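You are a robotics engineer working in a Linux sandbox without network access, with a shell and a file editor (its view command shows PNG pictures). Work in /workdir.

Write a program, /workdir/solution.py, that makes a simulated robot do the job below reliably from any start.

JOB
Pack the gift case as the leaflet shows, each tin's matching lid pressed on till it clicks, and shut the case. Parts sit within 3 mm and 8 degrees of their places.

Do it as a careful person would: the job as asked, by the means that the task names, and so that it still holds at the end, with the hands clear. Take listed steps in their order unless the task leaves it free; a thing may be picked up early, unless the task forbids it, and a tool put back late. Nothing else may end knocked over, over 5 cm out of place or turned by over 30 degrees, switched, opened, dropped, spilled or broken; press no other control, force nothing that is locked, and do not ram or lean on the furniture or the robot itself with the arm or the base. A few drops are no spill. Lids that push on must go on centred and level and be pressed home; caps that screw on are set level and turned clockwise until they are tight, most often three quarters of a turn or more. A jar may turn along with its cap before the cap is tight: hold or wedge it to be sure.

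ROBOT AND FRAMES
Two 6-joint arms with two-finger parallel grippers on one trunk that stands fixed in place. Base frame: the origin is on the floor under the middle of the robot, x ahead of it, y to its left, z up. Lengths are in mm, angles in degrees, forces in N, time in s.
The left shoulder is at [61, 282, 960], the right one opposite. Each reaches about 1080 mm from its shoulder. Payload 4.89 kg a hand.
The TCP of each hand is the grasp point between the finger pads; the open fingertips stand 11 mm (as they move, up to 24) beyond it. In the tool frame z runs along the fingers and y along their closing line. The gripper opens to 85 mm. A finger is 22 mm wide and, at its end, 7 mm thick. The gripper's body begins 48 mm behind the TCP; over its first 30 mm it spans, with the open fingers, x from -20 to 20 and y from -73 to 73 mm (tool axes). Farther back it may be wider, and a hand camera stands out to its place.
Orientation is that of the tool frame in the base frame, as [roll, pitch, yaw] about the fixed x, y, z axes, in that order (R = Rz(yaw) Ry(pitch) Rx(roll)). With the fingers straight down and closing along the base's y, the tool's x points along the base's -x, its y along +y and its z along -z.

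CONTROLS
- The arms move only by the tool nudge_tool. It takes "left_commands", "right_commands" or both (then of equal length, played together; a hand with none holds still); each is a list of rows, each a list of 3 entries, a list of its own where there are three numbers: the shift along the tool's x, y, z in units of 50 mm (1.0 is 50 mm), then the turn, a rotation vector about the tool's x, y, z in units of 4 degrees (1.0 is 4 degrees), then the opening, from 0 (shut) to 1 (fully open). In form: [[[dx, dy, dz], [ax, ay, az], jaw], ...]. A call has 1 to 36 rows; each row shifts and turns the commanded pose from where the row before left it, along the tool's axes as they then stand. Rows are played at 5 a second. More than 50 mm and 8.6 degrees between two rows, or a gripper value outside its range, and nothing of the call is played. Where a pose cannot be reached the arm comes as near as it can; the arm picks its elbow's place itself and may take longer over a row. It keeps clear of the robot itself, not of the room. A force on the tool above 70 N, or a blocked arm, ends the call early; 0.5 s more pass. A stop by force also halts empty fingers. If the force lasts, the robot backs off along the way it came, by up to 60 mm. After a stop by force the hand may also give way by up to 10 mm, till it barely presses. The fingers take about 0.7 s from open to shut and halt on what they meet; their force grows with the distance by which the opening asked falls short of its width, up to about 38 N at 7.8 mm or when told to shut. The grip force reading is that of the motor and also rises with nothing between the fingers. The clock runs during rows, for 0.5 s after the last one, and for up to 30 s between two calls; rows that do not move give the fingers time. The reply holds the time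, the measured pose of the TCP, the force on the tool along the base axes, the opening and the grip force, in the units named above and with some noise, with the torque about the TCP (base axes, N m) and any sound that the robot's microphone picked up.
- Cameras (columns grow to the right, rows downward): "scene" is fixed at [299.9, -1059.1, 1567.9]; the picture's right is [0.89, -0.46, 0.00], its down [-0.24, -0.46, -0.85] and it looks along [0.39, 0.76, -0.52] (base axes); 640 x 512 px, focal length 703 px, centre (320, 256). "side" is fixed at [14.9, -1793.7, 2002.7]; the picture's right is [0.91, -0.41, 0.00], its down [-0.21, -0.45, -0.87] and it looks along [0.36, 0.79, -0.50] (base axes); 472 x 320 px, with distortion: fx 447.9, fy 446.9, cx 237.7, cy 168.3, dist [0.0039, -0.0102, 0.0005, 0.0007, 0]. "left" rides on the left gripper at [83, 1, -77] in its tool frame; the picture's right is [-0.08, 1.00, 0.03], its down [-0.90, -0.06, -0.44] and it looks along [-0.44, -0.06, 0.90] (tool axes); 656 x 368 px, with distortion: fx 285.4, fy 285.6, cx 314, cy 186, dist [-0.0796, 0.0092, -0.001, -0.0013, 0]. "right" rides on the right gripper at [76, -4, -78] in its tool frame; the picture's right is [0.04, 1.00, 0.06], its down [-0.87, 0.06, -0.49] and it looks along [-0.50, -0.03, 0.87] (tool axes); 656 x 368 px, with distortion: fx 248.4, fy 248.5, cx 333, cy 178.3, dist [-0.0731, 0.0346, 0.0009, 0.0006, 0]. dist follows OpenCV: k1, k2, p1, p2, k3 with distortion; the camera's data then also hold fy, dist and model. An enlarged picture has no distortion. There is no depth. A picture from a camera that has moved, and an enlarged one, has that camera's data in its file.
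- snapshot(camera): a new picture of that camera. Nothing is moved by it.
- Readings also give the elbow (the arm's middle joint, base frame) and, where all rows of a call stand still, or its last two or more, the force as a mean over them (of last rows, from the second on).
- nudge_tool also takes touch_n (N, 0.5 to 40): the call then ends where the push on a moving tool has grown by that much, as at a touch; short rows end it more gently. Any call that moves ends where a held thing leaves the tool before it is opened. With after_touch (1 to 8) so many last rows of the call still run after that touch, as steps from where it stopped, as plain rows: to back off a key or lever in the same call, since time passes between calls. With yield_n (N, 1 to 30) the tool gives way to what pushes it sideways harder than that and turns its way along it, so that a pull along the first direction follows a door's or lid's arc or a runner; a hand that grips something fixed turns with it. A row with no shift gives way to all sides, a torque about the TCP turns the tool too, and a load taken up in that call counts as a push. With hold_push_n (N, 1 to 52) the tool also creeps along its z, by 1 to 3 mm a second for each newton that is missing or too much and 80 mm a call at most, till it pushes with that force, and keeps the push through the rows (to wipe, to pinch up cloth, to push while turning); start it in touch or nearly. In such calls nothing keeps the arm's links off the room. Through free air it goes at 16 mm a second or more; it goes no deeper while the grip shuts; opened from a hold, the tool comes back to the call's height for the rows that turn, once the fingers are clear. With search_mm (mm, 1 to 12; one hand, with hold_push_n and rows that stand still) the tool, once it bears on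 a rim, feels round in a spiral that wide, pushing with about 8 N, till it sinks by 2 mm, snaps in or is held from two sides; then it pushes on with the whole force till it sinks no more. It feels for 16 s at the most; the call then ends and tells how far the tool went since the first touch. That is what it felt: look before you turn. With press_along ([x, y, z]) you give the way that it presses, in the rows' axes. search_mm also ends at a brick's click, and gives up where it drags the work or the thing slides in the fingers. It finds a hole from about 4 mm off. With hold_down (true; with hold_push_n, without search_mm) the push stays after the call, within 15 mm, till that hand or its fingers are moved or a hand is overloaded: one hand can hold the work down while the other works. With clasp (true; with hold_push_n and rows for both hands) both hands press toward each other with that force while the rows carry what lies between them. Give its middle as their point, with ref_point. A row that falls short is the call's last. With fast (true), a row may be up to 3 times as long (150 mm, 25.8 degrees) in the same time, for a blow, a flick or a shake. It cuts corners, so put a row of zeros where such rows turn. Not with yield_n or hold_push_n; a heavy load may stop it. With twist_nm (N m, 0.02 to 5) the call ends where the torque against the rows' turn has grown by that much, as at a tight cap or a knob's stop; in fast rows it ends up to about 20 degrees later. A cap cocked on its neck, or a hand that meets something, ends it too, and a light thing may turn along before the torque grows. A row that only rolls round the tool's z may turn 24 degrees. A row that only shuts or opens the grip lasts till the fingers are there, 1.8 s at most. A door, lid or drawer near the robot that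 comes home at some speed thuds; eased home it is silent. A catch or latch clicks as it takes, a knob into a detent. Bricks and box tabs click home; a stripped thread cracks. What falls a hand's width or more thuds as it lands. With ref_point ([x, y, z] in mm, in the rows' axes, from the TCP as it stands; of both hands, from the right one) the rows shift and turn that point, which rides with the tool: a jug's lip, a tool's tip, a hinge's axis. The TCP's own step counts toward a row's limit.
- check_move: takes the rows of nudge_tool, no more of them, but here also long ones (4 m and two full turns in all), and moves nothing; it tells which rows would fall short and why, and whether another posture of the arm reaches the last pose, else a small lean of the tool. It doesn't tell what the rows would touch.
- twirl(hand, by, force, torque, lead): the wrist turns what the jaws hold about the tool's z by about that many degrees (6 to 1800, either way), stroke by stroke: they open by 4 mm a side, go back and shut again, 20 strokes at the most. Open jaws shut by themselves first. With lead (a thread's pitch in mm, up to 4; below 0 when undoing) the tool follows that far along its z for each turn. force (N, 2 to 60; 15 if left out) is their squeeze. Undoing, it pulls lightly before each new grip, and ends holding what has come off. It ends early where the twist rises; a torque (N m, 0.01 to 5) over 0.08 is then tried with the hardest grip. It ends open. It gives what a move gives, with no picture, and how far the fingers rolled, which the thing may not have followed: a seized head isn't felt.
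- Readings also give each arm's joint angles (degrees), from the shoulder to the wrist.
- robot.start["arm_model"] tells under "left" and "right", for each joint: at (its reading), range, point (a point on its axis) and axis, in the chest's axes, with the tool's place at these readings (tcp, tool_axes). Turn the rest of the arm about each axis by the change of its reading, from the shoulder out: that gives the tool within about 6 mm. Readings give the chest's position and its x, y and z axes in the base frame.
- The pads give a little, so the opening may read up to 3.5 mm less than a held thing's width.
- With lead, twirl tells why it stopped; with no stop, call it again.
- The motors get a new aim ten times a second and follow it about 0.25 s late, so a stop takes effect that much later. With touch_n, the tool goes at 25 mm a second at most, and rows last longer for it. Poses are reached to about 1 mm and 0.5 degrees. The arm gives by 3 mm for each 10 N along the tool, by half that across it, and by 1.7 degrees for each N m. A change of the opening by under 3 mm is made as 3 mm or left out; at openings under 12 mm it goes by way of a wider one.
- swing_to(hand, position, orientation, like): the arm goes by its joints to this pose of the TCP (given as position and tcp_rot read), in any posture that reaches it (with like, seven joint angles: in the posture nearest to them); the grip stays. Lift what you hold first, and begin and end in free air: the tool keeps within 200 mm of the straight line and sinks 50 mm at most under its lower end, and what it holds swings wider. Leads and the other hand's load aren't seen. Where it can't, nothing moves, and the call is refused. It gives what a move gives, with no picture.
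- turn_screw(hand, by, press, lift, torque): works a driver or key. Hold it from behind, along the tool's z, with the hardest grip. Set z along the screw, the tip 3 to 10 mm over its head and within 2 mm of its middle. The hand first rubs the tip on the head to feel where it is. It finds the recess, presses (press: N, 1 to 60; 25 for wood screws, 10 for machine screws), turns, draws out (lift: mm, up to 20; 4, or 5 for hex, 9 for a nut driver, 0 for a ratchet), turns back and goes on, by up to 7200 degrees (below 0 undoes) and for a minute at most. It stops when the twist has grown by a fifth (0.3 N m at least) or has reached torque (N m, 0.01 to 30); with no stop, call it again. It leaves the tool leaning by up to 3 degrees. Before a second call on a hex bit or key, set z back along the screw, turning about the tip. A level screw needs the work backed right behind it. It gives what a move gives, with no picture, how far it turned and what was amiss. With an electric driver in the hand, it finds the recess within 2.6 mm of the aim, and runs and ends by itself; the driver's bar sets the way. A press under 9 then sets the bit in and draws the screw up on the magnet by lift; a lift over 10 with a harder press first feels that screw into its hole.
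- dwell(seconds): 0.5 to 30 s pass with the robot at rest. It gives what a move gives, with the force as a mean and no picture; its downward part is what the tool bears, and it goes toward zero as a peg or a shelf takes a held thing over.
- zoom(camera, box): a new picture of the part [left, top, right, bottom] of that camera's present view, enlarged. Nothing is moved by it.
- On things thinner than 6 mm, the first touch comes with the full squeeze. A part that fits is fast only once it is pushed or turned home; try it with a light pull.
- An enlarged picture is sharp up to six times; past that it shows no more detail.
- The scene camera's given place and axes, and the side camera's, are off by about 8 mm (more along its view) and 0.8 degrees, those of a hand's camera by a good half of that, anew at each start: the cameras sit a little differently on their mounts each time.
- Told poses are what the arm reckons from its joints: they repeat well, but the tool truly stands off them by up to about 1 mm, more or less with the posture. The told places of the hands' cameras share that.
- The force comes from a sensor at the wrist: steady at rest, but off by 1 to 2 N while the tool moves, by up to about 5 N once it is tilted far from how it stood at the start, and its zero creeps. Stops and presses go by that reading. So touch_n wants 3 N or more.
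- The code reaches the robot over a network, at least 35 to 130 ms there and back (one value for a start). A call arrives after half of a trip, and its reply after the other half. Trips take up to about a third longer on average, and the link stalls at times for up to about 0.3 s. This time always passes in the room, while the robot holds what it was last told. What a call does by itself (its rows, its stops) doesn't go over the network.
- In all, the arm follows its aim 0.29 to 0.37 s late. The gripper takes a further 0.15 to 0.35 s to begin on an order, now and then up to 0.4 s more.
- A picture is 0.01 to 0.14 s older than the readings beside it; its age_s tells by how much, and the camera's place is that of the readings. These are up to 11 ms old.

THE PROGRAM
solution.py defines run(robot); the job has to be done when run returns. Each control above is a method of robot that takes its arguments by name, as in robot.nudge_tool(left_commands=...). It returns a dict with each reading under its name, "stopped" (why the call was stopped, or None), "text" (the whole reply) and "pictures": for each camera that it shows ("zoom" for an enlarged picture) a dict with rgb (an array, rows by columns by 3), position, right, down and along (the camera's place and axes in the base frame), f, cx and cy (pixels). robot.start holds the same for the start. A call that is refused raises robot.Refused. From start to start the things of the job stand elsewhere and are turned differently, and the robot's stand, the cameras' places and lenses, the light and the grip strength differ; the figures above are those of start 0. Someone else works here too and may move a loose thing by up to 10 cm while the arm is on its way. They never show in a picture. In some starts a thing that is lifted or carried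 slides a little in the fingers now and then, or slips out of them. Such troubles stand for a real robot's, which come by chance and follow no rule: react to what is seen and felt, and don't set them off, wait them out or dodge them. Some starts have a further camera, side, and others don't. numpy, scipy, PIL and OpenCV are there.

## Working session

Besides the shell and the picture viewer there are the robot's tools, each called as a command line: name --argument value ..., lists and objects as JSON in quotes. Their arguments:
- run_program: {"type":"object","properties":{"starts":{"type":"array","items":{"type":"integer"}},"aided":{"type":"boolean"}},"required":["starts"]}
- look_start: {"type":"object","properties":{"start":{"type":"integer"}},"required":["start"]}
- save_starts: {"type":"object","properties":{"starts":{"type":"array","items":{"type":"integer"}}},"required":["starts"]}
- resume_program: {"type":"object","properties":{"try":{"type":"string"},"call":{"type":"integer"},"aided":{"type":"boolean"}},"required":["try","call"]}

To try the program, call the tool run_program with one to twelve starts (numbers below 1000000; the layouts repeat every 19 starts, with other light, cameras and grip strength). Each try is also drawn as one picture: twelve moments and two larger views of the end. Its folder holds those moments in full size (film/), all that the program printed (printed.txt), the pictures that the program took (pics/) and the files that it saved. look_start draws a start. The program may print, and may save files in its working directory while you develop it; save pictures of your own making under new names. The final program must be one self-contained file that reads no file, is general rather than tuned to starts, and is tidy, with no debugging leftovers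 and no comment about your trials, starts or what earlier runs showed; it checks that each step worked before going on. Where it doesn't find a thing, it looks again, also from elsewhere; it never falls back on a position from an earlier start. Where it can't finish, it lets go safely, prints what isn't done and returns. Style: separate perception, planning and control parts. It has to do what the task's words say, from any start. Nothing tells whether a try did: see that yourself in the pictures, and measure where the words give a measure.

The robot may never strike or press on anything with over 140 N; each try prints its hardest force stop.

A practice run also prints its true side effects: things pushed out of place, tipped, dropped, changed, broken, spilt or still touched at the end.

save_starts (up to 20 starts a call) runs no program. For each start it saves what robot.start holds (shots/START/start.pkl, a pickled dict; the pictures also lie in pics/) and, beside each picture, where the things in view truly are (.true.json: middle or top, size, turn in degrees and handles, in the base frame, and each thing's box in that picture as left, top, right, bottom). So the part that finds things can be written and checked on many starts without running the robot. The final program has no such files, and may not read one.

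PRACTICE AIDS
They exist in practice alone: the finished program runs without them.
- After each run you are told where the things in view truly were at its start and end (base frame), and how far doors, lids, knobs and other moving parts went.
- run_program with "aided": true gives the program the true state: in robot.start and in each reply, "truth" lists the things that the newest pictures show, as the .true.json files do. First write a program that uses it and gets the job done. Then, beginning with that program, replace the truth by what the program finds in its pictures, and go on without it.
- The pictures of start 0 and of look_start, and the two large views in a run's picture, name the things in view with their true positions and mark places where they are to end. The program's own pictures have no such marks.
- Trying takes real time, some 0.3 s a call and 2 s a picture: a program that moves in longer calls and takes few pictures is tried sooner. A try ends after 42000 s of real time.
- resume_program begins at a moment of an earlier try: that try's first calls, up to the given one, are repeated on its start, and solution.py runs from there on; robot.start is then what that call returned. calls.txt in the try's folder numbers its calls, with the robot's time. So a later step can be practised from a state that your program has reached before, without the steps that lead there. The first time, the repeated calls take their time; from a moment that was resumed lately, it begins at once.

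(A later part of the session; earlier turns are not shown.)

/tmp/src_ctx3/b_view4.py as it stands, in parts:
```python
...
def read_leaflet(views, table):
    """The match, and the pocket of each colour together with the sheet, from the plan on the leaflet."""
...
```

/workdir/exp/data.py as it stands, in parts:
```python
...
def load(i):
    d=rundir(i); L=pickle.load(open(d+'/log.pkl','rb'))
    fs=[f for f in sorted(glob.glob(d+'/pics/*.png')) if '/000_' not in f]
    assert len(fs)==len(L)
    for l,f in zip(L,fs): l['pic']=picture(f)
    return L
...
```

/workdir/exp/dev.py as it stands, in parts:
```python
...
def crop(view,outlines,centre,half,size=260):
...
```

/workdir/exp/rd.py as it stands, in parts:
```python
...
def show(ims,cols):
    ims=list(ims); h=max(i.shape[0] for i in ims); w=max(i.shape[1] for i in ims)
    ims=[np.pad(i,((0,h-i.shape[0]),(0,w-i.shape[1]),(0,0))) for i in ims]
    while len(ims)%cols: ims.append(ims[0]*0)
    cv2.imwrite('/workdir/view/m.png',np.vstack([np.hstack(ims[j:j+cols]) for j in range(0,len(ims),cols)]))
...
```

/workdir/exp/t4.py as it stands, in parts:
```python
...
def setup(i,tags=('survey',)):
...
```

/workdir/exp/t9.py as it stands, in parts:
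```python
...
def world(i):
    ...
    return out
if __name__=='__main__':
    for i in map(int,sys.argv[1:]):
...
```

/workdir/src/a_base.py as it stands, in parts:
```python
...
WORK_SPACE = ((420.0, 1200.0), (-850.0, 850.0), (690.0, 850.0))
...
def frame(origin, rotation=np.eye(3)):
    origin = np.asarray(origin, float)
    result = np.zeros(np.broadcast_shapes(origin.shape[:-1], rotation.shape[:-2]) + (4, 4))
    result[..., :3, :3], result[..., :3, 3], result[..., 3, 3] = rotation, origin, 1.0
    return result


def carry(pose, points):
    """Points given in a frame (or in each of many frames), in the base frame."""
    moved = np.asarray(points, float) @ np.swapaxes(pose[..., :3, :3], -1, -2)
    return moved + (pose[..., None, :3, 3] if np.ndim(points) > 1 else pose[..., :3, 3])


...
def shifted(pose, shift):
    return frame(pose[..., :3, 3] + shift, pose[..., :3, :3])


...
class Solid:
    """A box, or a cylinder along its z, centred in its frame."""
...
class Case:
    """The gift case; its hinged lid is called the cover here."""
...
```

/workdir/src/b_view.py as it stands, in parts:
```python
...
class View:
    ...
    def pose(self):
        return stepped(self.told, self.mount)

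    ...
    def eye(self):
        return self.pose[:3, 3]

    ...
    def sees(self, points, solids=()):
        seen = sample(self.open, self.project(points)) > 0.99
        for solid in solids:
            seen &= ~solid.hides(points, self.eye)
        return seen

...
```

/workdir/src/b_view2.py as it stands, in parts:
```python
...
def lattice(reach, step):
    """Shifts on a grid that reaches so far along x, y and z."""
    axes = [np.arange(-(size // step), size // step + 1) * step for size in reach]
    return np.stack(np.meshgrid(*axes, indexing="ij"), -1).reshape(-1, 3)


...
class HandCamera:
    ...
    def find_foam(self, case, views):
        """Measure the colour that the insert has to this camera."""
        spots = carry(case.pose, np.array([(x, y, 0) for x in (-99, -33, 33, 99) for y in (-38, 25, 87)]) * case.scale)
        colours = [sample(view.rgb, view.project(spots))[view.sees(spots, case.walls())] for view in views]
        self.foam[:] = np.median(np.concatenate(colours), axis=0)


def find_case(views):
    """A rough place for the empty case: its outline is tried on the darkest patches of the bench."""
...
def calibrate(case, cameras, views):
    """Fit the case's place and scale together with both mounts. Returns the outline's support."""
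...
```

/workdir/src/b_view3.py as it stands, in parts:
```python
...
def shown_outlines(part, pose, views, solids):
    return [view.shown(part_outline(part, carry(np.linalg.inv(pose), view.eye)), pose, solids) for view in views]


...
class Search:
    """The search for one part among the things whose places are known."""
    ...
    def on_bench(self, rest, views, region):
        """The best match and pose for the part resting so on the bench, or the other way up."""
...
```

```bash
cd /workdir/exp && export OMP_NUM_THREADS=1 OPENBLAS_NUM_THREADS=1; cat > t18.py <<'EOF'
"""show the worst false finds of the survey (all other parts known)"""
from t4 import *
import t9,os
from rd import show
def scene(i):
    L,T,cams=setup(i); V=[l['view'] for l in L if l['tag']=='survey']; W,_=t9.world(i); f='/tmp/cal%d.pkl'%i
    if not os.path.exists(f):
        case=find_case(V); calibrate(case,list(cams.values()),V)
        for h,c in cams.items(): c.find_foam(case,[l['view'] for l in L if l['tag']=='survey' and l['side']==h])
        pickle.dump((vars(case),vars(read_leaflet(V,case.table)[1][1]),{h:(c.mount,c.foam) for h,c in cams.items()}),open(f,'wb'))
    c,sh,m=pickle.load(open(f,'rb')); W.case=Case(**c); W.sheet=Solid(**sh)
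    for h in cams: cams[h].mount[:],cams[h].foam[:]=m[h]
    return W,V
if __name__=='__main__':
    out=[]; weak=[]
    for i in range(19):
        W,V=scene(i)
        for p in W.parts:
            if not any(a in str(p) for a in sys.argv[1:]): continue
            S=Search(p,W); m,q=S.on_bench(np.eye(3),V,p.pose[:2,3:]+[-20,20]); S.ruled_out=[shifted(p.pose,d) for d in lattice((15,15,0),15.)]+[p.pose@frame([x,0,0]) for x in range(-60,61,15) if p.kind=='scoop']; f,pose=S.on_bench(np.eye(3),V,WORK_SPACE)
            for lst,val,ps in ((out,f,pose),(weak,m,q)):
                if ps is None: continue
                v=min([v for v in V if v.sees(ps[None,:3,3])[0]] or V,key=lambda v:np.linalg.norm(v.eye-ps[:3,3]))
                im=crop(v,[carry(ps,shown_outlines(p,ps,[v],S.solids)[0])],ps[:3,3],80,200); cv2.putText(im,'%d %s %.2f/%.2f'%(i,p.kind,val,m),(2,12),0,.45,(0,0,255),1); lst.append((val,im))
    show([im for _,im in sorted(out,key=lambda o:-o[0])[:21]]+[im for _,im in sorted(weak,key=lambda o:o[0])[:7]],7)
EOF
python t18.py scoop white steel
```

```text
(no output)
```

View /workdir/view/m.png

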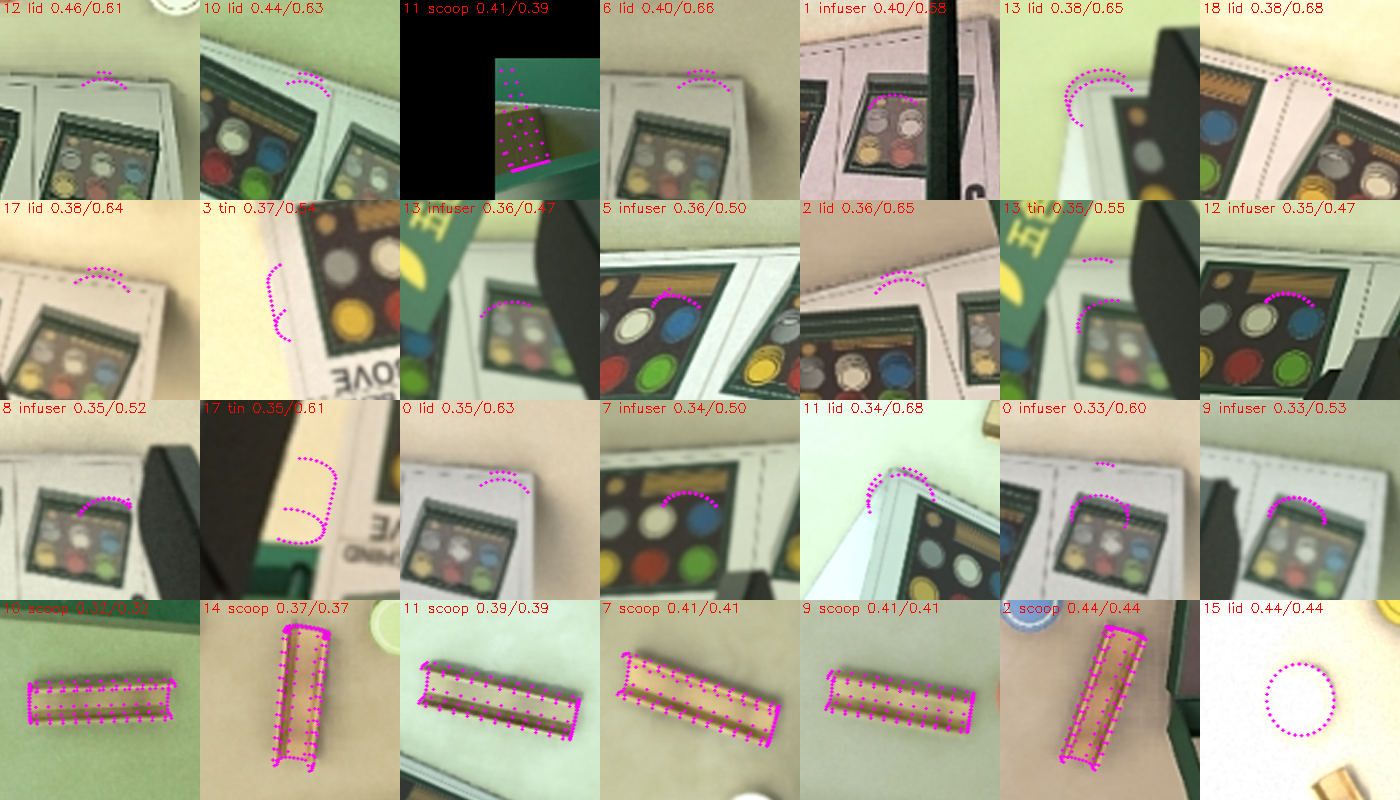

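```bash
cd /workdir && ls && wc -l src/* && cat src/a_base.py src/b_view.py
```

```text
build.sh
exp
mont.py
pics
runs
shots
solution.py
src
start0
tr.py
view
  289 src/a_base.py
  209 src/b_view.py
  141 src/b_view2.py
  205 src/b_view3.py
   59 src/b_view4.py
   54 src/b_view5.py
  118 src/c_plan.py
  204 src/c_plan2.py
  116 src/c_plan3.py
  134 src/d_control.py
  404 src/e_job.py
 1933 total
"""Pack the five-teas gift case as its leaflet shows, and shut it.

The file has five parts: shared geometry, perception, planning, control and
the job itself. Lengths are in mm, angles in degrees, frames are 4x4 matrices.
"""
import itertools
from collections import Counter
from contextlib import contextmanager
from dataclasses import dataclass, replace

import cv2
import numpy as np
from scipy.spatial.transform import Rotation

# =============================================================================
# Geometry and the product's proportions
# =============================================================================

UP = np.array([0.0, 0.0, 1.0])
FINGERS_DOWN = np.diag([-1.0, 1.0, -1.0])
OVERTURN = np.diag([-1.0, 1.0, -1.0, 1.0])
ROUTE_MARGIN = 20.0
WORK_SPACE = ((420.0, 1200.0), (-850.0, 850.0), (690.0, 850.0))

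# Nominal sizes; the true ones are these times one scale, which is measured.
# The case's frame lies in the middle of the insert's top, y toward the hinge.
CASE_SIZE = np.array([214.0, 194.0, 28.0])
COVER_DEPTH = 32.0
COVER_OPEN = 110.0
POCKETS = [(x, y) for y in (58.0, -8.0) for x in (-66.0, 0.0, 66.0)]
POCKET_RADIUS = 23.75
POCKET_DEPTH = 22.0
TIMER_POCKET = (72.0, -66.0)
TIMER_POCKET_RADIUS = 12.75
SLOT = (-30.0, -66.0)
SLOT_SIZE = (123.0, 35.0)
SLOT_DEPTH = 9.0
PART_SIZE = {"tin": (46.0, 46.0, 46.0), "lid": (51.2, 51.2, 12.0), "infuser": (46.0, 46.0, 44.0),
             "timer": (24.0, 24.0, 50.0), "scoop": (120.0, 32.0, 18.0)}
LID_PLATE = 2.0
LID_PLAY = 1.5
COLOURS = ("white", "blue", "yellow", "red", "green")


def unit(vector):
    return vector / np.maximum(np.linalg.norm(vector, axis=-1, keepdims=True), 1e-9)


def wrap(angle):
    return (angle + 180.0) % 360.0 - 180.0


def heading_of(vector):
    return np.degrees(np.arctan2(vector[..., 1], vector[..., 0]))


def angle_between(a, b):
    return np.degrees(np.arccos(np.clip(np.sum(unit(a) * unit(b), axis=-1), -1.0, 1.0)))


def turned(axes, angles):
    return Rotation.from_euler(axes, angles, degrees=True).as_matrix()


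def frame(origin, rotation=np.eye(3)):
    origin = np.asarray(origin, float)
    result = np.zeros(np.broadcast_shapes(origin.shape[:-1], rotation.shape[:-2]) + (4, 4))
    result[..., :3, :3], result[..., :3, 3], result[..., 3, 3] = rotation, origin, 1.0
    return result


def carry(pose, points):
    """Points given in a frame (or in each of many frames), in the base frame."""
    moved = np.asarray(points, float) @ np.swapaxes(pose[..., :3, :3], -1, -2)
    return moved + (pose[..., None, :3, 3] if np.ndim(points) > 1 else pose[..., :3, 3])


def apart(a, b):
    return np.linalg.norm(a[:3, 3] - b[:3, 3])


def shifted(pose, shift):
    return frame(pose[..., :3, 3] + shift, pose[..., :3, :3])


def stepped(pose, step):
    """A frame after a shift along, and a turn about, its own axes."""
    return pose @ frame(step[:3], Rotation.from_rotvec(step[3:6], degrees=True).as_matrix())


def tool_rotation(yaw, tilt, slope=0.0):
    """The tool's axes. Tilt is about the closing line; the fingers lean toward the heading yaw."""
    return turned("ZXY", np.stack(np.broadcast_arrays(yaw, slope, -tilt), -1)) @ FINGERS_DOWN


def tool_angles(pose):
    """Yaw, tilt and slope of a tool frame."""
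    angles = Rotation.from_matrix(pose[..., :3, :3] @ FINGERS_DOWN).as_euler("ZXY", degrees=True)
    return angles[..., 0], -angles[..., 2], angles[..., 1]


def fingertip(opening):
    """How far the fingertips stand beyond the TCP; they swing on 57 mm links."""
    return 24.3 - 57.15 * (1.0 - np.sqrt(1.0 - (opening / 114.3 - 0.1) ** 2))


@dataclass
class Solid:
    """A box, or a cylinder along its z, centred in its frame."""
    pose: np.ndarray
    size: np.ndarray
    is_round: bool = False

    def distance(self, points):
        local = (points - self.pose[:3, 3]) @ self.pose[:3, :3]
        excess = np.abs(local) - np.asarray(self.size) / 2
        if self.is_round:
            excess = excess[..., 1:]
            excess[..., 0] = np.hypot(local[..., 0], local[..., 1]) - self.size[0] / 2
        return np.linalg.norm(np.maximum(excess, 0.0), axis=-1) + np.minimum(excess.max(-1), 0.0)

    def passage(self, points, rays):
        """How far along the rays from the points they enter and leave this solid."""
        half = np.asarray(self.size) / 2
        start = (points - self.pose[:3, 3]) @ self.pose[:3, :3]
        ray = rays @ self.pose[:3, :3] + 1e-9
        bounds = np.sort([(-half - start) / ray, (half - start) / ray], axis=0)
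        enter, leave = bounds[0].max(-1), bounds[1].min(-1)
        if self.is_round:
            span = np.sum(ray[..., :2] ** 2, -1)
            middle = -np.sum(start[..., :2] * ray[..., :2], -1) / span
            outside = (np.sum(start[..., :2] ** 2, -1) - half[0] ** 2) / span
            chord = np.sqrt(np.maximum(middle ** 2 - outside, 0.0))
            enter, leave = np.maximum(enter, middle - chord), np.minimum(leave, middle + chord)
        return enter, leave

    def hides(self, points, eye):
        """Which of the points have this solid between them and the eye."""
        enter, leave = self.passage(points, eye - points)
        return np.maximum(enter, 0.005) < np.minimum(leave, 1.0)

    def height_over(self, points):
        """How high this solid reaches straight above each point."""
        enter, leave = self.passage(points, UP)
        return np.where(enter < leave, leave, 0.0)


@dataclass(eq=False)
class Part:
    """One loose part. Its frame is in its middle, z up as it is to be packed."""
    kind: str
    colour: str
    scale: float
    pocket: tuple = None
    pose: np.ndarray = None
    packed: bool = False

    def __str__(self):
        return f"{self.colour} {self.kind}"

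    @property
    def size(self):
        return np.array(PART_SIZE[self.kind]) * self.scale

    @property
    def is_round(self):
        return self.kind != "scoop"

    def solid(self):
        return Solid(self.pose, self.size, self.is_round)

    def half_height(self, rotation):
        """How far the part reaches below its middle when it is turned so."""
        upward = np.abs(rotation[..., 2, :3])
        if self.is_round:
            level = np.hypot(upward[..., 0], upward[..., 1])
            return (level * self.size[0] + upward[..., 2] * self.size[2]) / 2
        return upward @ self.size / 2


@dataclass
class Case:
    """The gift case; its hinged lid is called the cover here."""
    pose: np.ndarray
    scale: float
    cover_angle: float = COVER_OPEN

    @property
    def top(self):
        return self.pose[2, 3]

    @property
    def table(self):
        return self.top - CASE_SIZE[2] * self.scale

    def at(self, x, y, z):
        """The frame at a nominal place of the case."""
        return self.pose @ frame(np.array([x, y, z]) * self.scale)

    def seat(self, part):
        """The frame that a part has once it is packed."""
        half = PART_SIZE[part.kind][2] / 2
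        if part.kind == "lid":
            return self.at(*part.pocket, PART_SIZE["tin"][2] - POCKET_DEPTH + LID_PLATE - half)
        return self.at(*part.pocket, half - (POCKET_DEPTH if part.is_round else SLOT_DEPTH))

    def seats(self, part):
        """Whether a part is where it belongs."""
        seat = self.seat(part)
        askew = 0.0 if part.is_round else abs(90.0 - angle_between(part.pose[:3, 0], seat[:3, 1]))
        return apart(part.pose, seat) < 3.0 and max(askew, angle_between(part.pose[:3, 2], UP)) < 6.0

    def hinge(self, angle):
        """The cover's frame: on the hinge, with the case's axes when it is shut."""
        return self.at(0.0, CASE_SIZE[1] / 2, 0.0) @ frame([0, 0, 0], turned("x", -angle))

    def body(self):
        return Solid(self.at(0.0, 0.0, -CASE_SIZE[2] / 2), CASE_SIZE * self.scale)

    def height_over(self, points):
        """How high the insert, with its hollows, reaches above points of the bench."""
        local = carry(np.linalg.inv(self.pose), points)[..., :2] / self.scale
        depth = SLOT_DEPTH * np.all(np.abs(local - SLOT) < np.array(SLOT_SIZE) / 2, axis=-1)
        for pocket, radius in zip([TIMER_POCKET, *POCKETS], [TIMER_POCKET_RADIUS] + [POCKET_RADIUS] * len(POCKETS)):
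            depth += POCKET_DEPTH * (np.linalg.norm(local - pocket, axis=-1) < radius)
        return self.body().height_over(points) - depth * self.scale

    def cover(self):
        size = np.array([*CASE_SIZE[:2], COVER_DEPTH]) * self.scale
        return Solid(self.hinge(self.cover_angle) @ frame(size * [0.0, -0.5, 0.5]), size)

    def walls(self):
        """The cover's sides; its top is a clear window."""
        cover = self.cover()
        return [Solid(cover.pose @ frame(cover.size * axis * side), cover.size * (1.0 - 0.98 * axis))
                for axis in np.eye(3)[:2] for side in (-0.49, 0.49)]


def slab(height):
    """All that lies under a height."""
    return Solid(frame([0.0, 0.0, height - 500.0]), np.array([6000.0, 6000.0, 1000.0]))


@dataclass
class Bench:
    """What is known of the things on the bench. extent is a polygon that surely lies on its top."""
    case: Case
    sheet: Solid
    parts: list
    extent: np.ndarray = None

    @property
    def skyline(self):
        """The height that no part stands above; one that is lost may lie on top of those in the case."""
        packed = self.case.table + 54.0 * self.case.scale
        tops = [packed + part.size[2] if part.pose is None else part.pose[2, 3] + part.half_height(part.pose)
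                for part in self.parts]
        return max(packed, *tops)

    def move_case(self, pose):
        self.case.pose = pose
        for part in self.parts:
            if part.packed:
                part.pose = self.case.seat(part)

    def floors(self):
        return [slab(self.case.table), self.case.body()]

    def uprights(self):
        return [self.case.cover(), self.sheet]

    def surroundings(self):
        """What an arm in free air keeps its margin from."""
        return [slab(self.skyline + 6.0 - ROUTE_MARGIN), *self.uprights()]

    def others(self, part, with_mate=False):
        """The other parts; the mate is the one that shares the part's pocket."""
        return [other.solid() for other in self.parts if other is not part and other.pose is not None
                and (with_mate or not other.packed or other.pocket != part.pocket)]

    def screens(self, part):
        """What may hide a part from sight."""
        return [self.case.body(), *self.case.walls(), self.sheet, *self.others(part)]

    def lift(self, part, pose):
        """How far a part has to rise from the pose to be carried."""
        return max(30.0, self.skyline + 9.0 - pose[2, 3] + part.half_height(pose))


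# =============================================================================
# Perception
# =============================================================================

# Colours are judged against the insert's foam, by the logarithms of red and blue over green.
FOAM_TINT = np.float32([0.1, 0.0, -0.02])
# Hue, its spread, and the saturation from which it counts.
HUES = {"red": (-10, 18, 0.12), "wooden": (-62, 10, 0.13), "yellow": (-85, 10, 0.22), "green": (-112, 10, 0.18),
        "sand": (-140, 22, 0.1), "ochre": (-65, 20, 0.18), "blue": (150, 15, 0.12)}


def camera_frame(picture):
    axes = np.array([picture["right"], picture["down"], picture["along"]], float).T
    return frame(picture["position"], Rotation.from_matrix(axes).as_matrix())


def sample(image, pixels, interpolation=cv2.INTER_LINEAR):
    count = pixels.size // 2
    grid = np.zeros((count // 256 + 1, 256, 2), np.float32)
    grid.reshape(-1)[:pixels.size] = pixels.ravel()
    values = cv2.remap(image, grid, None, interpolation).reshape((-1,) + image.shape[2:])
    return values[:count].reshape(pixels.shape[:-1] + image.shape[2:])


def ramp(values, zero, one):
    return np.clip((values - zero) / (one - zero), 0.0, 1.0)


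class View:
    """A picture with its camera and its edges.

    mount is the camera's offset from its told place, shared by all its pictures;
    fingers are clouds of points whose hulls block the sight.
    """

    def __init__(self, picture, mount=np.zeros(6), foam=np.ones(3), fingers=()):
        self.rgb = np.asarray(picture["rgb"], np.float32)
        self.told, self.mount, self.foam = camera_frame(picture), mount, foam
        self.focal = np.float32([picture["f"], picture.get("fy", picture["f"])])
        self.centre = np.float32([picture["cx"], picture["cy"]]) - 0.5
        self.distortion = np.float32(picture.get("dist", np.zeros(5)))
        blocked = np.pad(np.zeros(np.array(self.rgb.shape[:2]) - 2, np.uint8), 1, constant_values=1)
        for cloud in fingers:
            cv2.fillConvexPoly(blocked, cv2.convexHull(self.project(cloud).astype(np.int32)), 1)
        self.open = 1.0 - cv2.dilate(blocked, np.ones((5, 5))).astype(np.float32)

        # Edges are kept as vectors at twice the gradient's angle, so that their sign does not matter.
        tones = cv2.GaussianBlur(self.rgb - 0.5 * self.rgb.mean(2, keepdims=True), (0, 0), 0.7) / 12.0
        gradient = cv2.Scharr(tones, -1, 1, 0) + 1j * cv2.Scharr(tones, -1, 0, 1)
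        doubled = np.sum(gradient ** 2, axis=2)
        strength = np.sqrt(np.abs(doubled)) + 1e-6
        grain = 2.0 * np.percentile(strength[strength > 0.01], 40) + 1.0
        sharp = cv2.morphologyEx(strength, cv2.MORPH_TOPHAT, np.ones((7, 7))) / grain
        self.edges = np.dstack([doubled.real, doubled.imag]) * (self.open * sharp / strength ** 2)[..., None]
        self.clear_edges = self.edges / np.hypot(1.5, cv2.dilate(sharp, np.ones((5, 5))))[..., None]
        self.blurred, self.likenesses = {}, {}

    @property
    def pose(self):
        return stepped(self.told, self.mount)

    @property
    def eye(self):
        return self.pose[:3, 3]

    def pixels(self, points):
        """Where points given in the camera's frame lie in the picture."""
        depth = np.maximum(points[..., 2], 1.0)
        x, y = points[..., 0] / depth, points[..., 1] / depth
        k1, k2, p1, p2, k3 = self.distortion
        r2 = np.minimum(x * x + y * y, 3.0)
        gain = 1.0 + r2 * (k1 + r2 * (k2 + r2 * k3)) + 2.0 * (p1 * y + p2 * x)
        return np.stack([x * gain + p2 * r2, y * gain + p1 * r2], -1) * self.focal + self.centre

    def project(self, points):
        return self.pixels(carry(np.linalg.inv(self.pose), points))

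    def rays(self, pixels):
        flat = cv2.undistortPoints(((pixels - self.centre) / self.focal)[:, None], np.eye(3), self.distortion)[:, 0]
        return unit(np.column_stack([flat, np.ones(len(flat))])) @ self.pose[:3, :3].T

    def pixels_per_mm(self, point):
        return self.focal[0] / max((point - self.eye) @ self.pose[:3, 2], 50.0)

    def soft_edges(self, blur):
        """Edges spread over some pixels, and as a third channel where the sight is free."""
        blur = max(1, round(blur))
        if blur not in self.blurred:
            spread = cv2.GaussianBlur(self.clear_edges, (0, 0), blur) * np.hypot(1.0, blur / 1.5)
            self.blurred[blur] = np.dstack([spread, self.open]).astype(np.float32)
        return self.blurred[blur]

    def likeness(self, colour):
        """For each pixel, from 0 to 1, how much it looks like the colour."""
        if not self.likenesses:
            tones = np.log((cv2.blur(self.rgb, (2, 2)) + 1.0) / np.float32(self.foam)) + FOAM_TINT
            chroma = tones[..., ::2] - tones[..., 1:2]
            hue, saturation, light = heading_of(chroma), np.linalg.norm(chroma, axis=2), tones.max(2)
            for name, (middle, spread, least) in HUES.items():
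                self.likenesses[name] = (np.exp(-0.5 * (wrap(hue - middle) / spread) ** 2)
                                         * ramp(saturation, least, 2 * least) * ramp(light, -0.8, -0.4))
            grey = ramp(saturation, 0.3, 0.17)
            self.likenesses.update(white=ramp(saturation, 0.25, 0.12) * ramp(light, 0.0, 0.35),
                                   foil=grey * ramp(light, -0.3, 0.1), steel=grey * ramp(light, 0.55, 0.15))
        return self.likenesses[colour]

    def sees(self, points, solids=()):
        seen = sample(self.open, self.project(points)) > 0.99
        for solid in solids:
            seen &= ~solid.hides(points, self.eye)
        return seen

    def shown(self, outline, pose, solids):
        return outline[self.sees(carry(pose, outline.mean(1)), solids)]


# An outline is an array of short pieces of edge, each given by its two ends.

def chain(corners, spacing=4.0):
    corners = np.asarray(corners, float)
    lines = [np.linspace(a, b, int(np.linalg.norm(b - a) / spacing) + 2) for a, b in zip(corners, corners[1:])]
    return np.concatenate([np.stack([line[:-1], line[1:]], 1) for line in lines])


def rectangle(size, z, middle=(0.0, 0.0), spacing=8.0):
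    corners = np.array([(1, 1), (1, -1), (-1, -1), (-1, 1), (1, 1)]) * np.asarray(size[:2]) / 2 + middle
    return chain(np.column_stack([corners, np.full(5, z)]), spacing)


def ring(radius, z, middle=(0.0, 0.0), count=32):
    angles = (np.arange(count)[:, None] + [-0.05, 0.05]) * 2 * np.pi / count
    return np.stack([radius * np.cos(angles), radius * np.sin(angles), 0.0 * angles], -1) + [*middle, z]


def drum(radius, low, high, eye):
    """The edges of a cylinder that show from the eye."""
    facing = ring(1.0, 0.0).mean(1) @ eye > radius
    pieces = [ring(radius, high)[facing | (eye[2] > high)], ring(radius, low)[facing | (eye[2] < low)]]
    away = np.hypot(eye[0], eye[1])
    if away > radius:
        for angle in np.arctan2(eye[1], eye[0]) + np.arccos(radius / away) * np.array([-1, 1]):
            x, y = radius * np.cos(angle), radius * np.sin(angle)
            pieces.append(chain([(x, y, low), (x, y, high)], 4.0 * np.linalg.norm(eye) / away))
    return np.concatenate(pieces)


def crossing(ends):
    """Middles, normals and doubled normals of pieces of edge in a picture."""
    along = unit(ends[:, 1] - ends[:, 0])
    x, y = -along[:, 1], along[:, 0]
    return ends.mean(1), np.column_stack([x, y]), np.column_stack([x * x - y * y, 2 * x * y])


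def nearest_edges(view, outline, tolerance):
    """For an outline in the camera's frame: the edge found beside each piece, its normal and its weight."""
    middle, normal, doubled = crossing(view.pixels(outline))
    tolerance = np.maximum(tolerance * view.focal[0] / np.maximum(outline[:, 0, 2], 50.0), 1.0)
    offsets = np.arange(-1.0, 1.001, 1 / 24) * 2.5 * tolerance[:, None]
    across = sample(view.edges, middle[:, None] + offsets[..., None] * normal[:, None], cv2.INTER_CUBIC)
    profile = np.maximum(np.einsum("nkc,nc->nk", across, doubled), 0.0)
    before, here, after = profile[:, :-2], profile[:, 1:-1], profile[:, 2:]
    peaks = here * ((here > before) & (here >= after))
    rows = np.arange(len(outline))
    best = rows, np.argmax(peaks / (peaks + 2.0) * np.exp(-0.5 * (offsets[:, 1:-1] / tolerance[:, None]) ** 2), 1)
    between = 0.5 * (after - before)[best] / np.maximum((2 * here - before - after)[best], 1e-6)
    offset = offsets[:, 1:-1][best] + np.clip(between, -0.5, 0.5) * (offsets[:, 1] - offsets[:, 0])
    weight = peaks[best] ** 2 / (peaks[best] ** 2 + 1.0) / (1.0 + (1.5 * offset / tolerance) ** 2)
    return middle + offset[:, None] * normal, normal / tolerance[:, None], weight


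def fit(views, outlines, placements, spread, tolerance, guess=0.0):
    """Find the parameters that lay the outlines on the views' edges.

    placements(parameters) gives the frame of each outline in its view's camera;
    spread tells how far from zero each parameter is expected to be.
    """
    def middles(scaled):
        return np.concatenate([view.pixels(carry(place, outline.mean(1)))
                               for view, outline, place in zip(views, outlines, placements(scaled * spread))])

    scaled = guess / np.maximum(spread, 1e-9)
    for width in [*np.geomspace(tolerance, 0.4, 7), 0.4, 0.4]:
        found = [nearest_edges(view, carry(place, outline), width)
                 for view, outline, place in zip(views, outlines, placements(scaled * spread))]
        target, normal, weight = (np.concatenate(column) for column in zip(*found))
        now = middles(scaled)
        slopes = np.array([np.sum((middles(scaled + nudge) - now) * normal, 1) / 1e-3
                           for nudge in np.eye(len(scaled)) * 1e-3])
        misses = np.sum((target - now) * normal, 1)
        scaled += np.linalg.solve(slopes * weight @ slopes.T + np.eye(len(scaled)), slopes * weight @ misses - scaled)
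    return scaled * spread


def scan(outline_from, poses, shifts, views, blur):
    """How well an outline matches the views at each of the poses after each of the shifts."""
    total, seen = np.zeros((2, len(poses), len(shifts)))
    for view in views:
        to_camera = np.linalg.inv(view.pose)
        edges = view.soft_edges(blur * view.pixels_per_mm(poses[0, :3, 3]))
        moves = (shifts @ to_camera[:3, :3].T).astype(np.float32)[:, None]
        for index, place in enumerate(to_camera @ poses):
            outline = carry(place, outline_from(np.linalg.inv(place)[:3, 3]))
            values = sample(edges, view.pixels(moves + outline.mean(1).astype(np.float32)))
            doubled = crossing(view.pixels(outline))[2]
            total[index] += (values[..., 0] @ doubled[:, 0] + values[..., 1] @ doubled[:, 1]) / len(outline)
            seen[index] += values[..., 2].mean(1)
    return total / (seen + 0.3)
```

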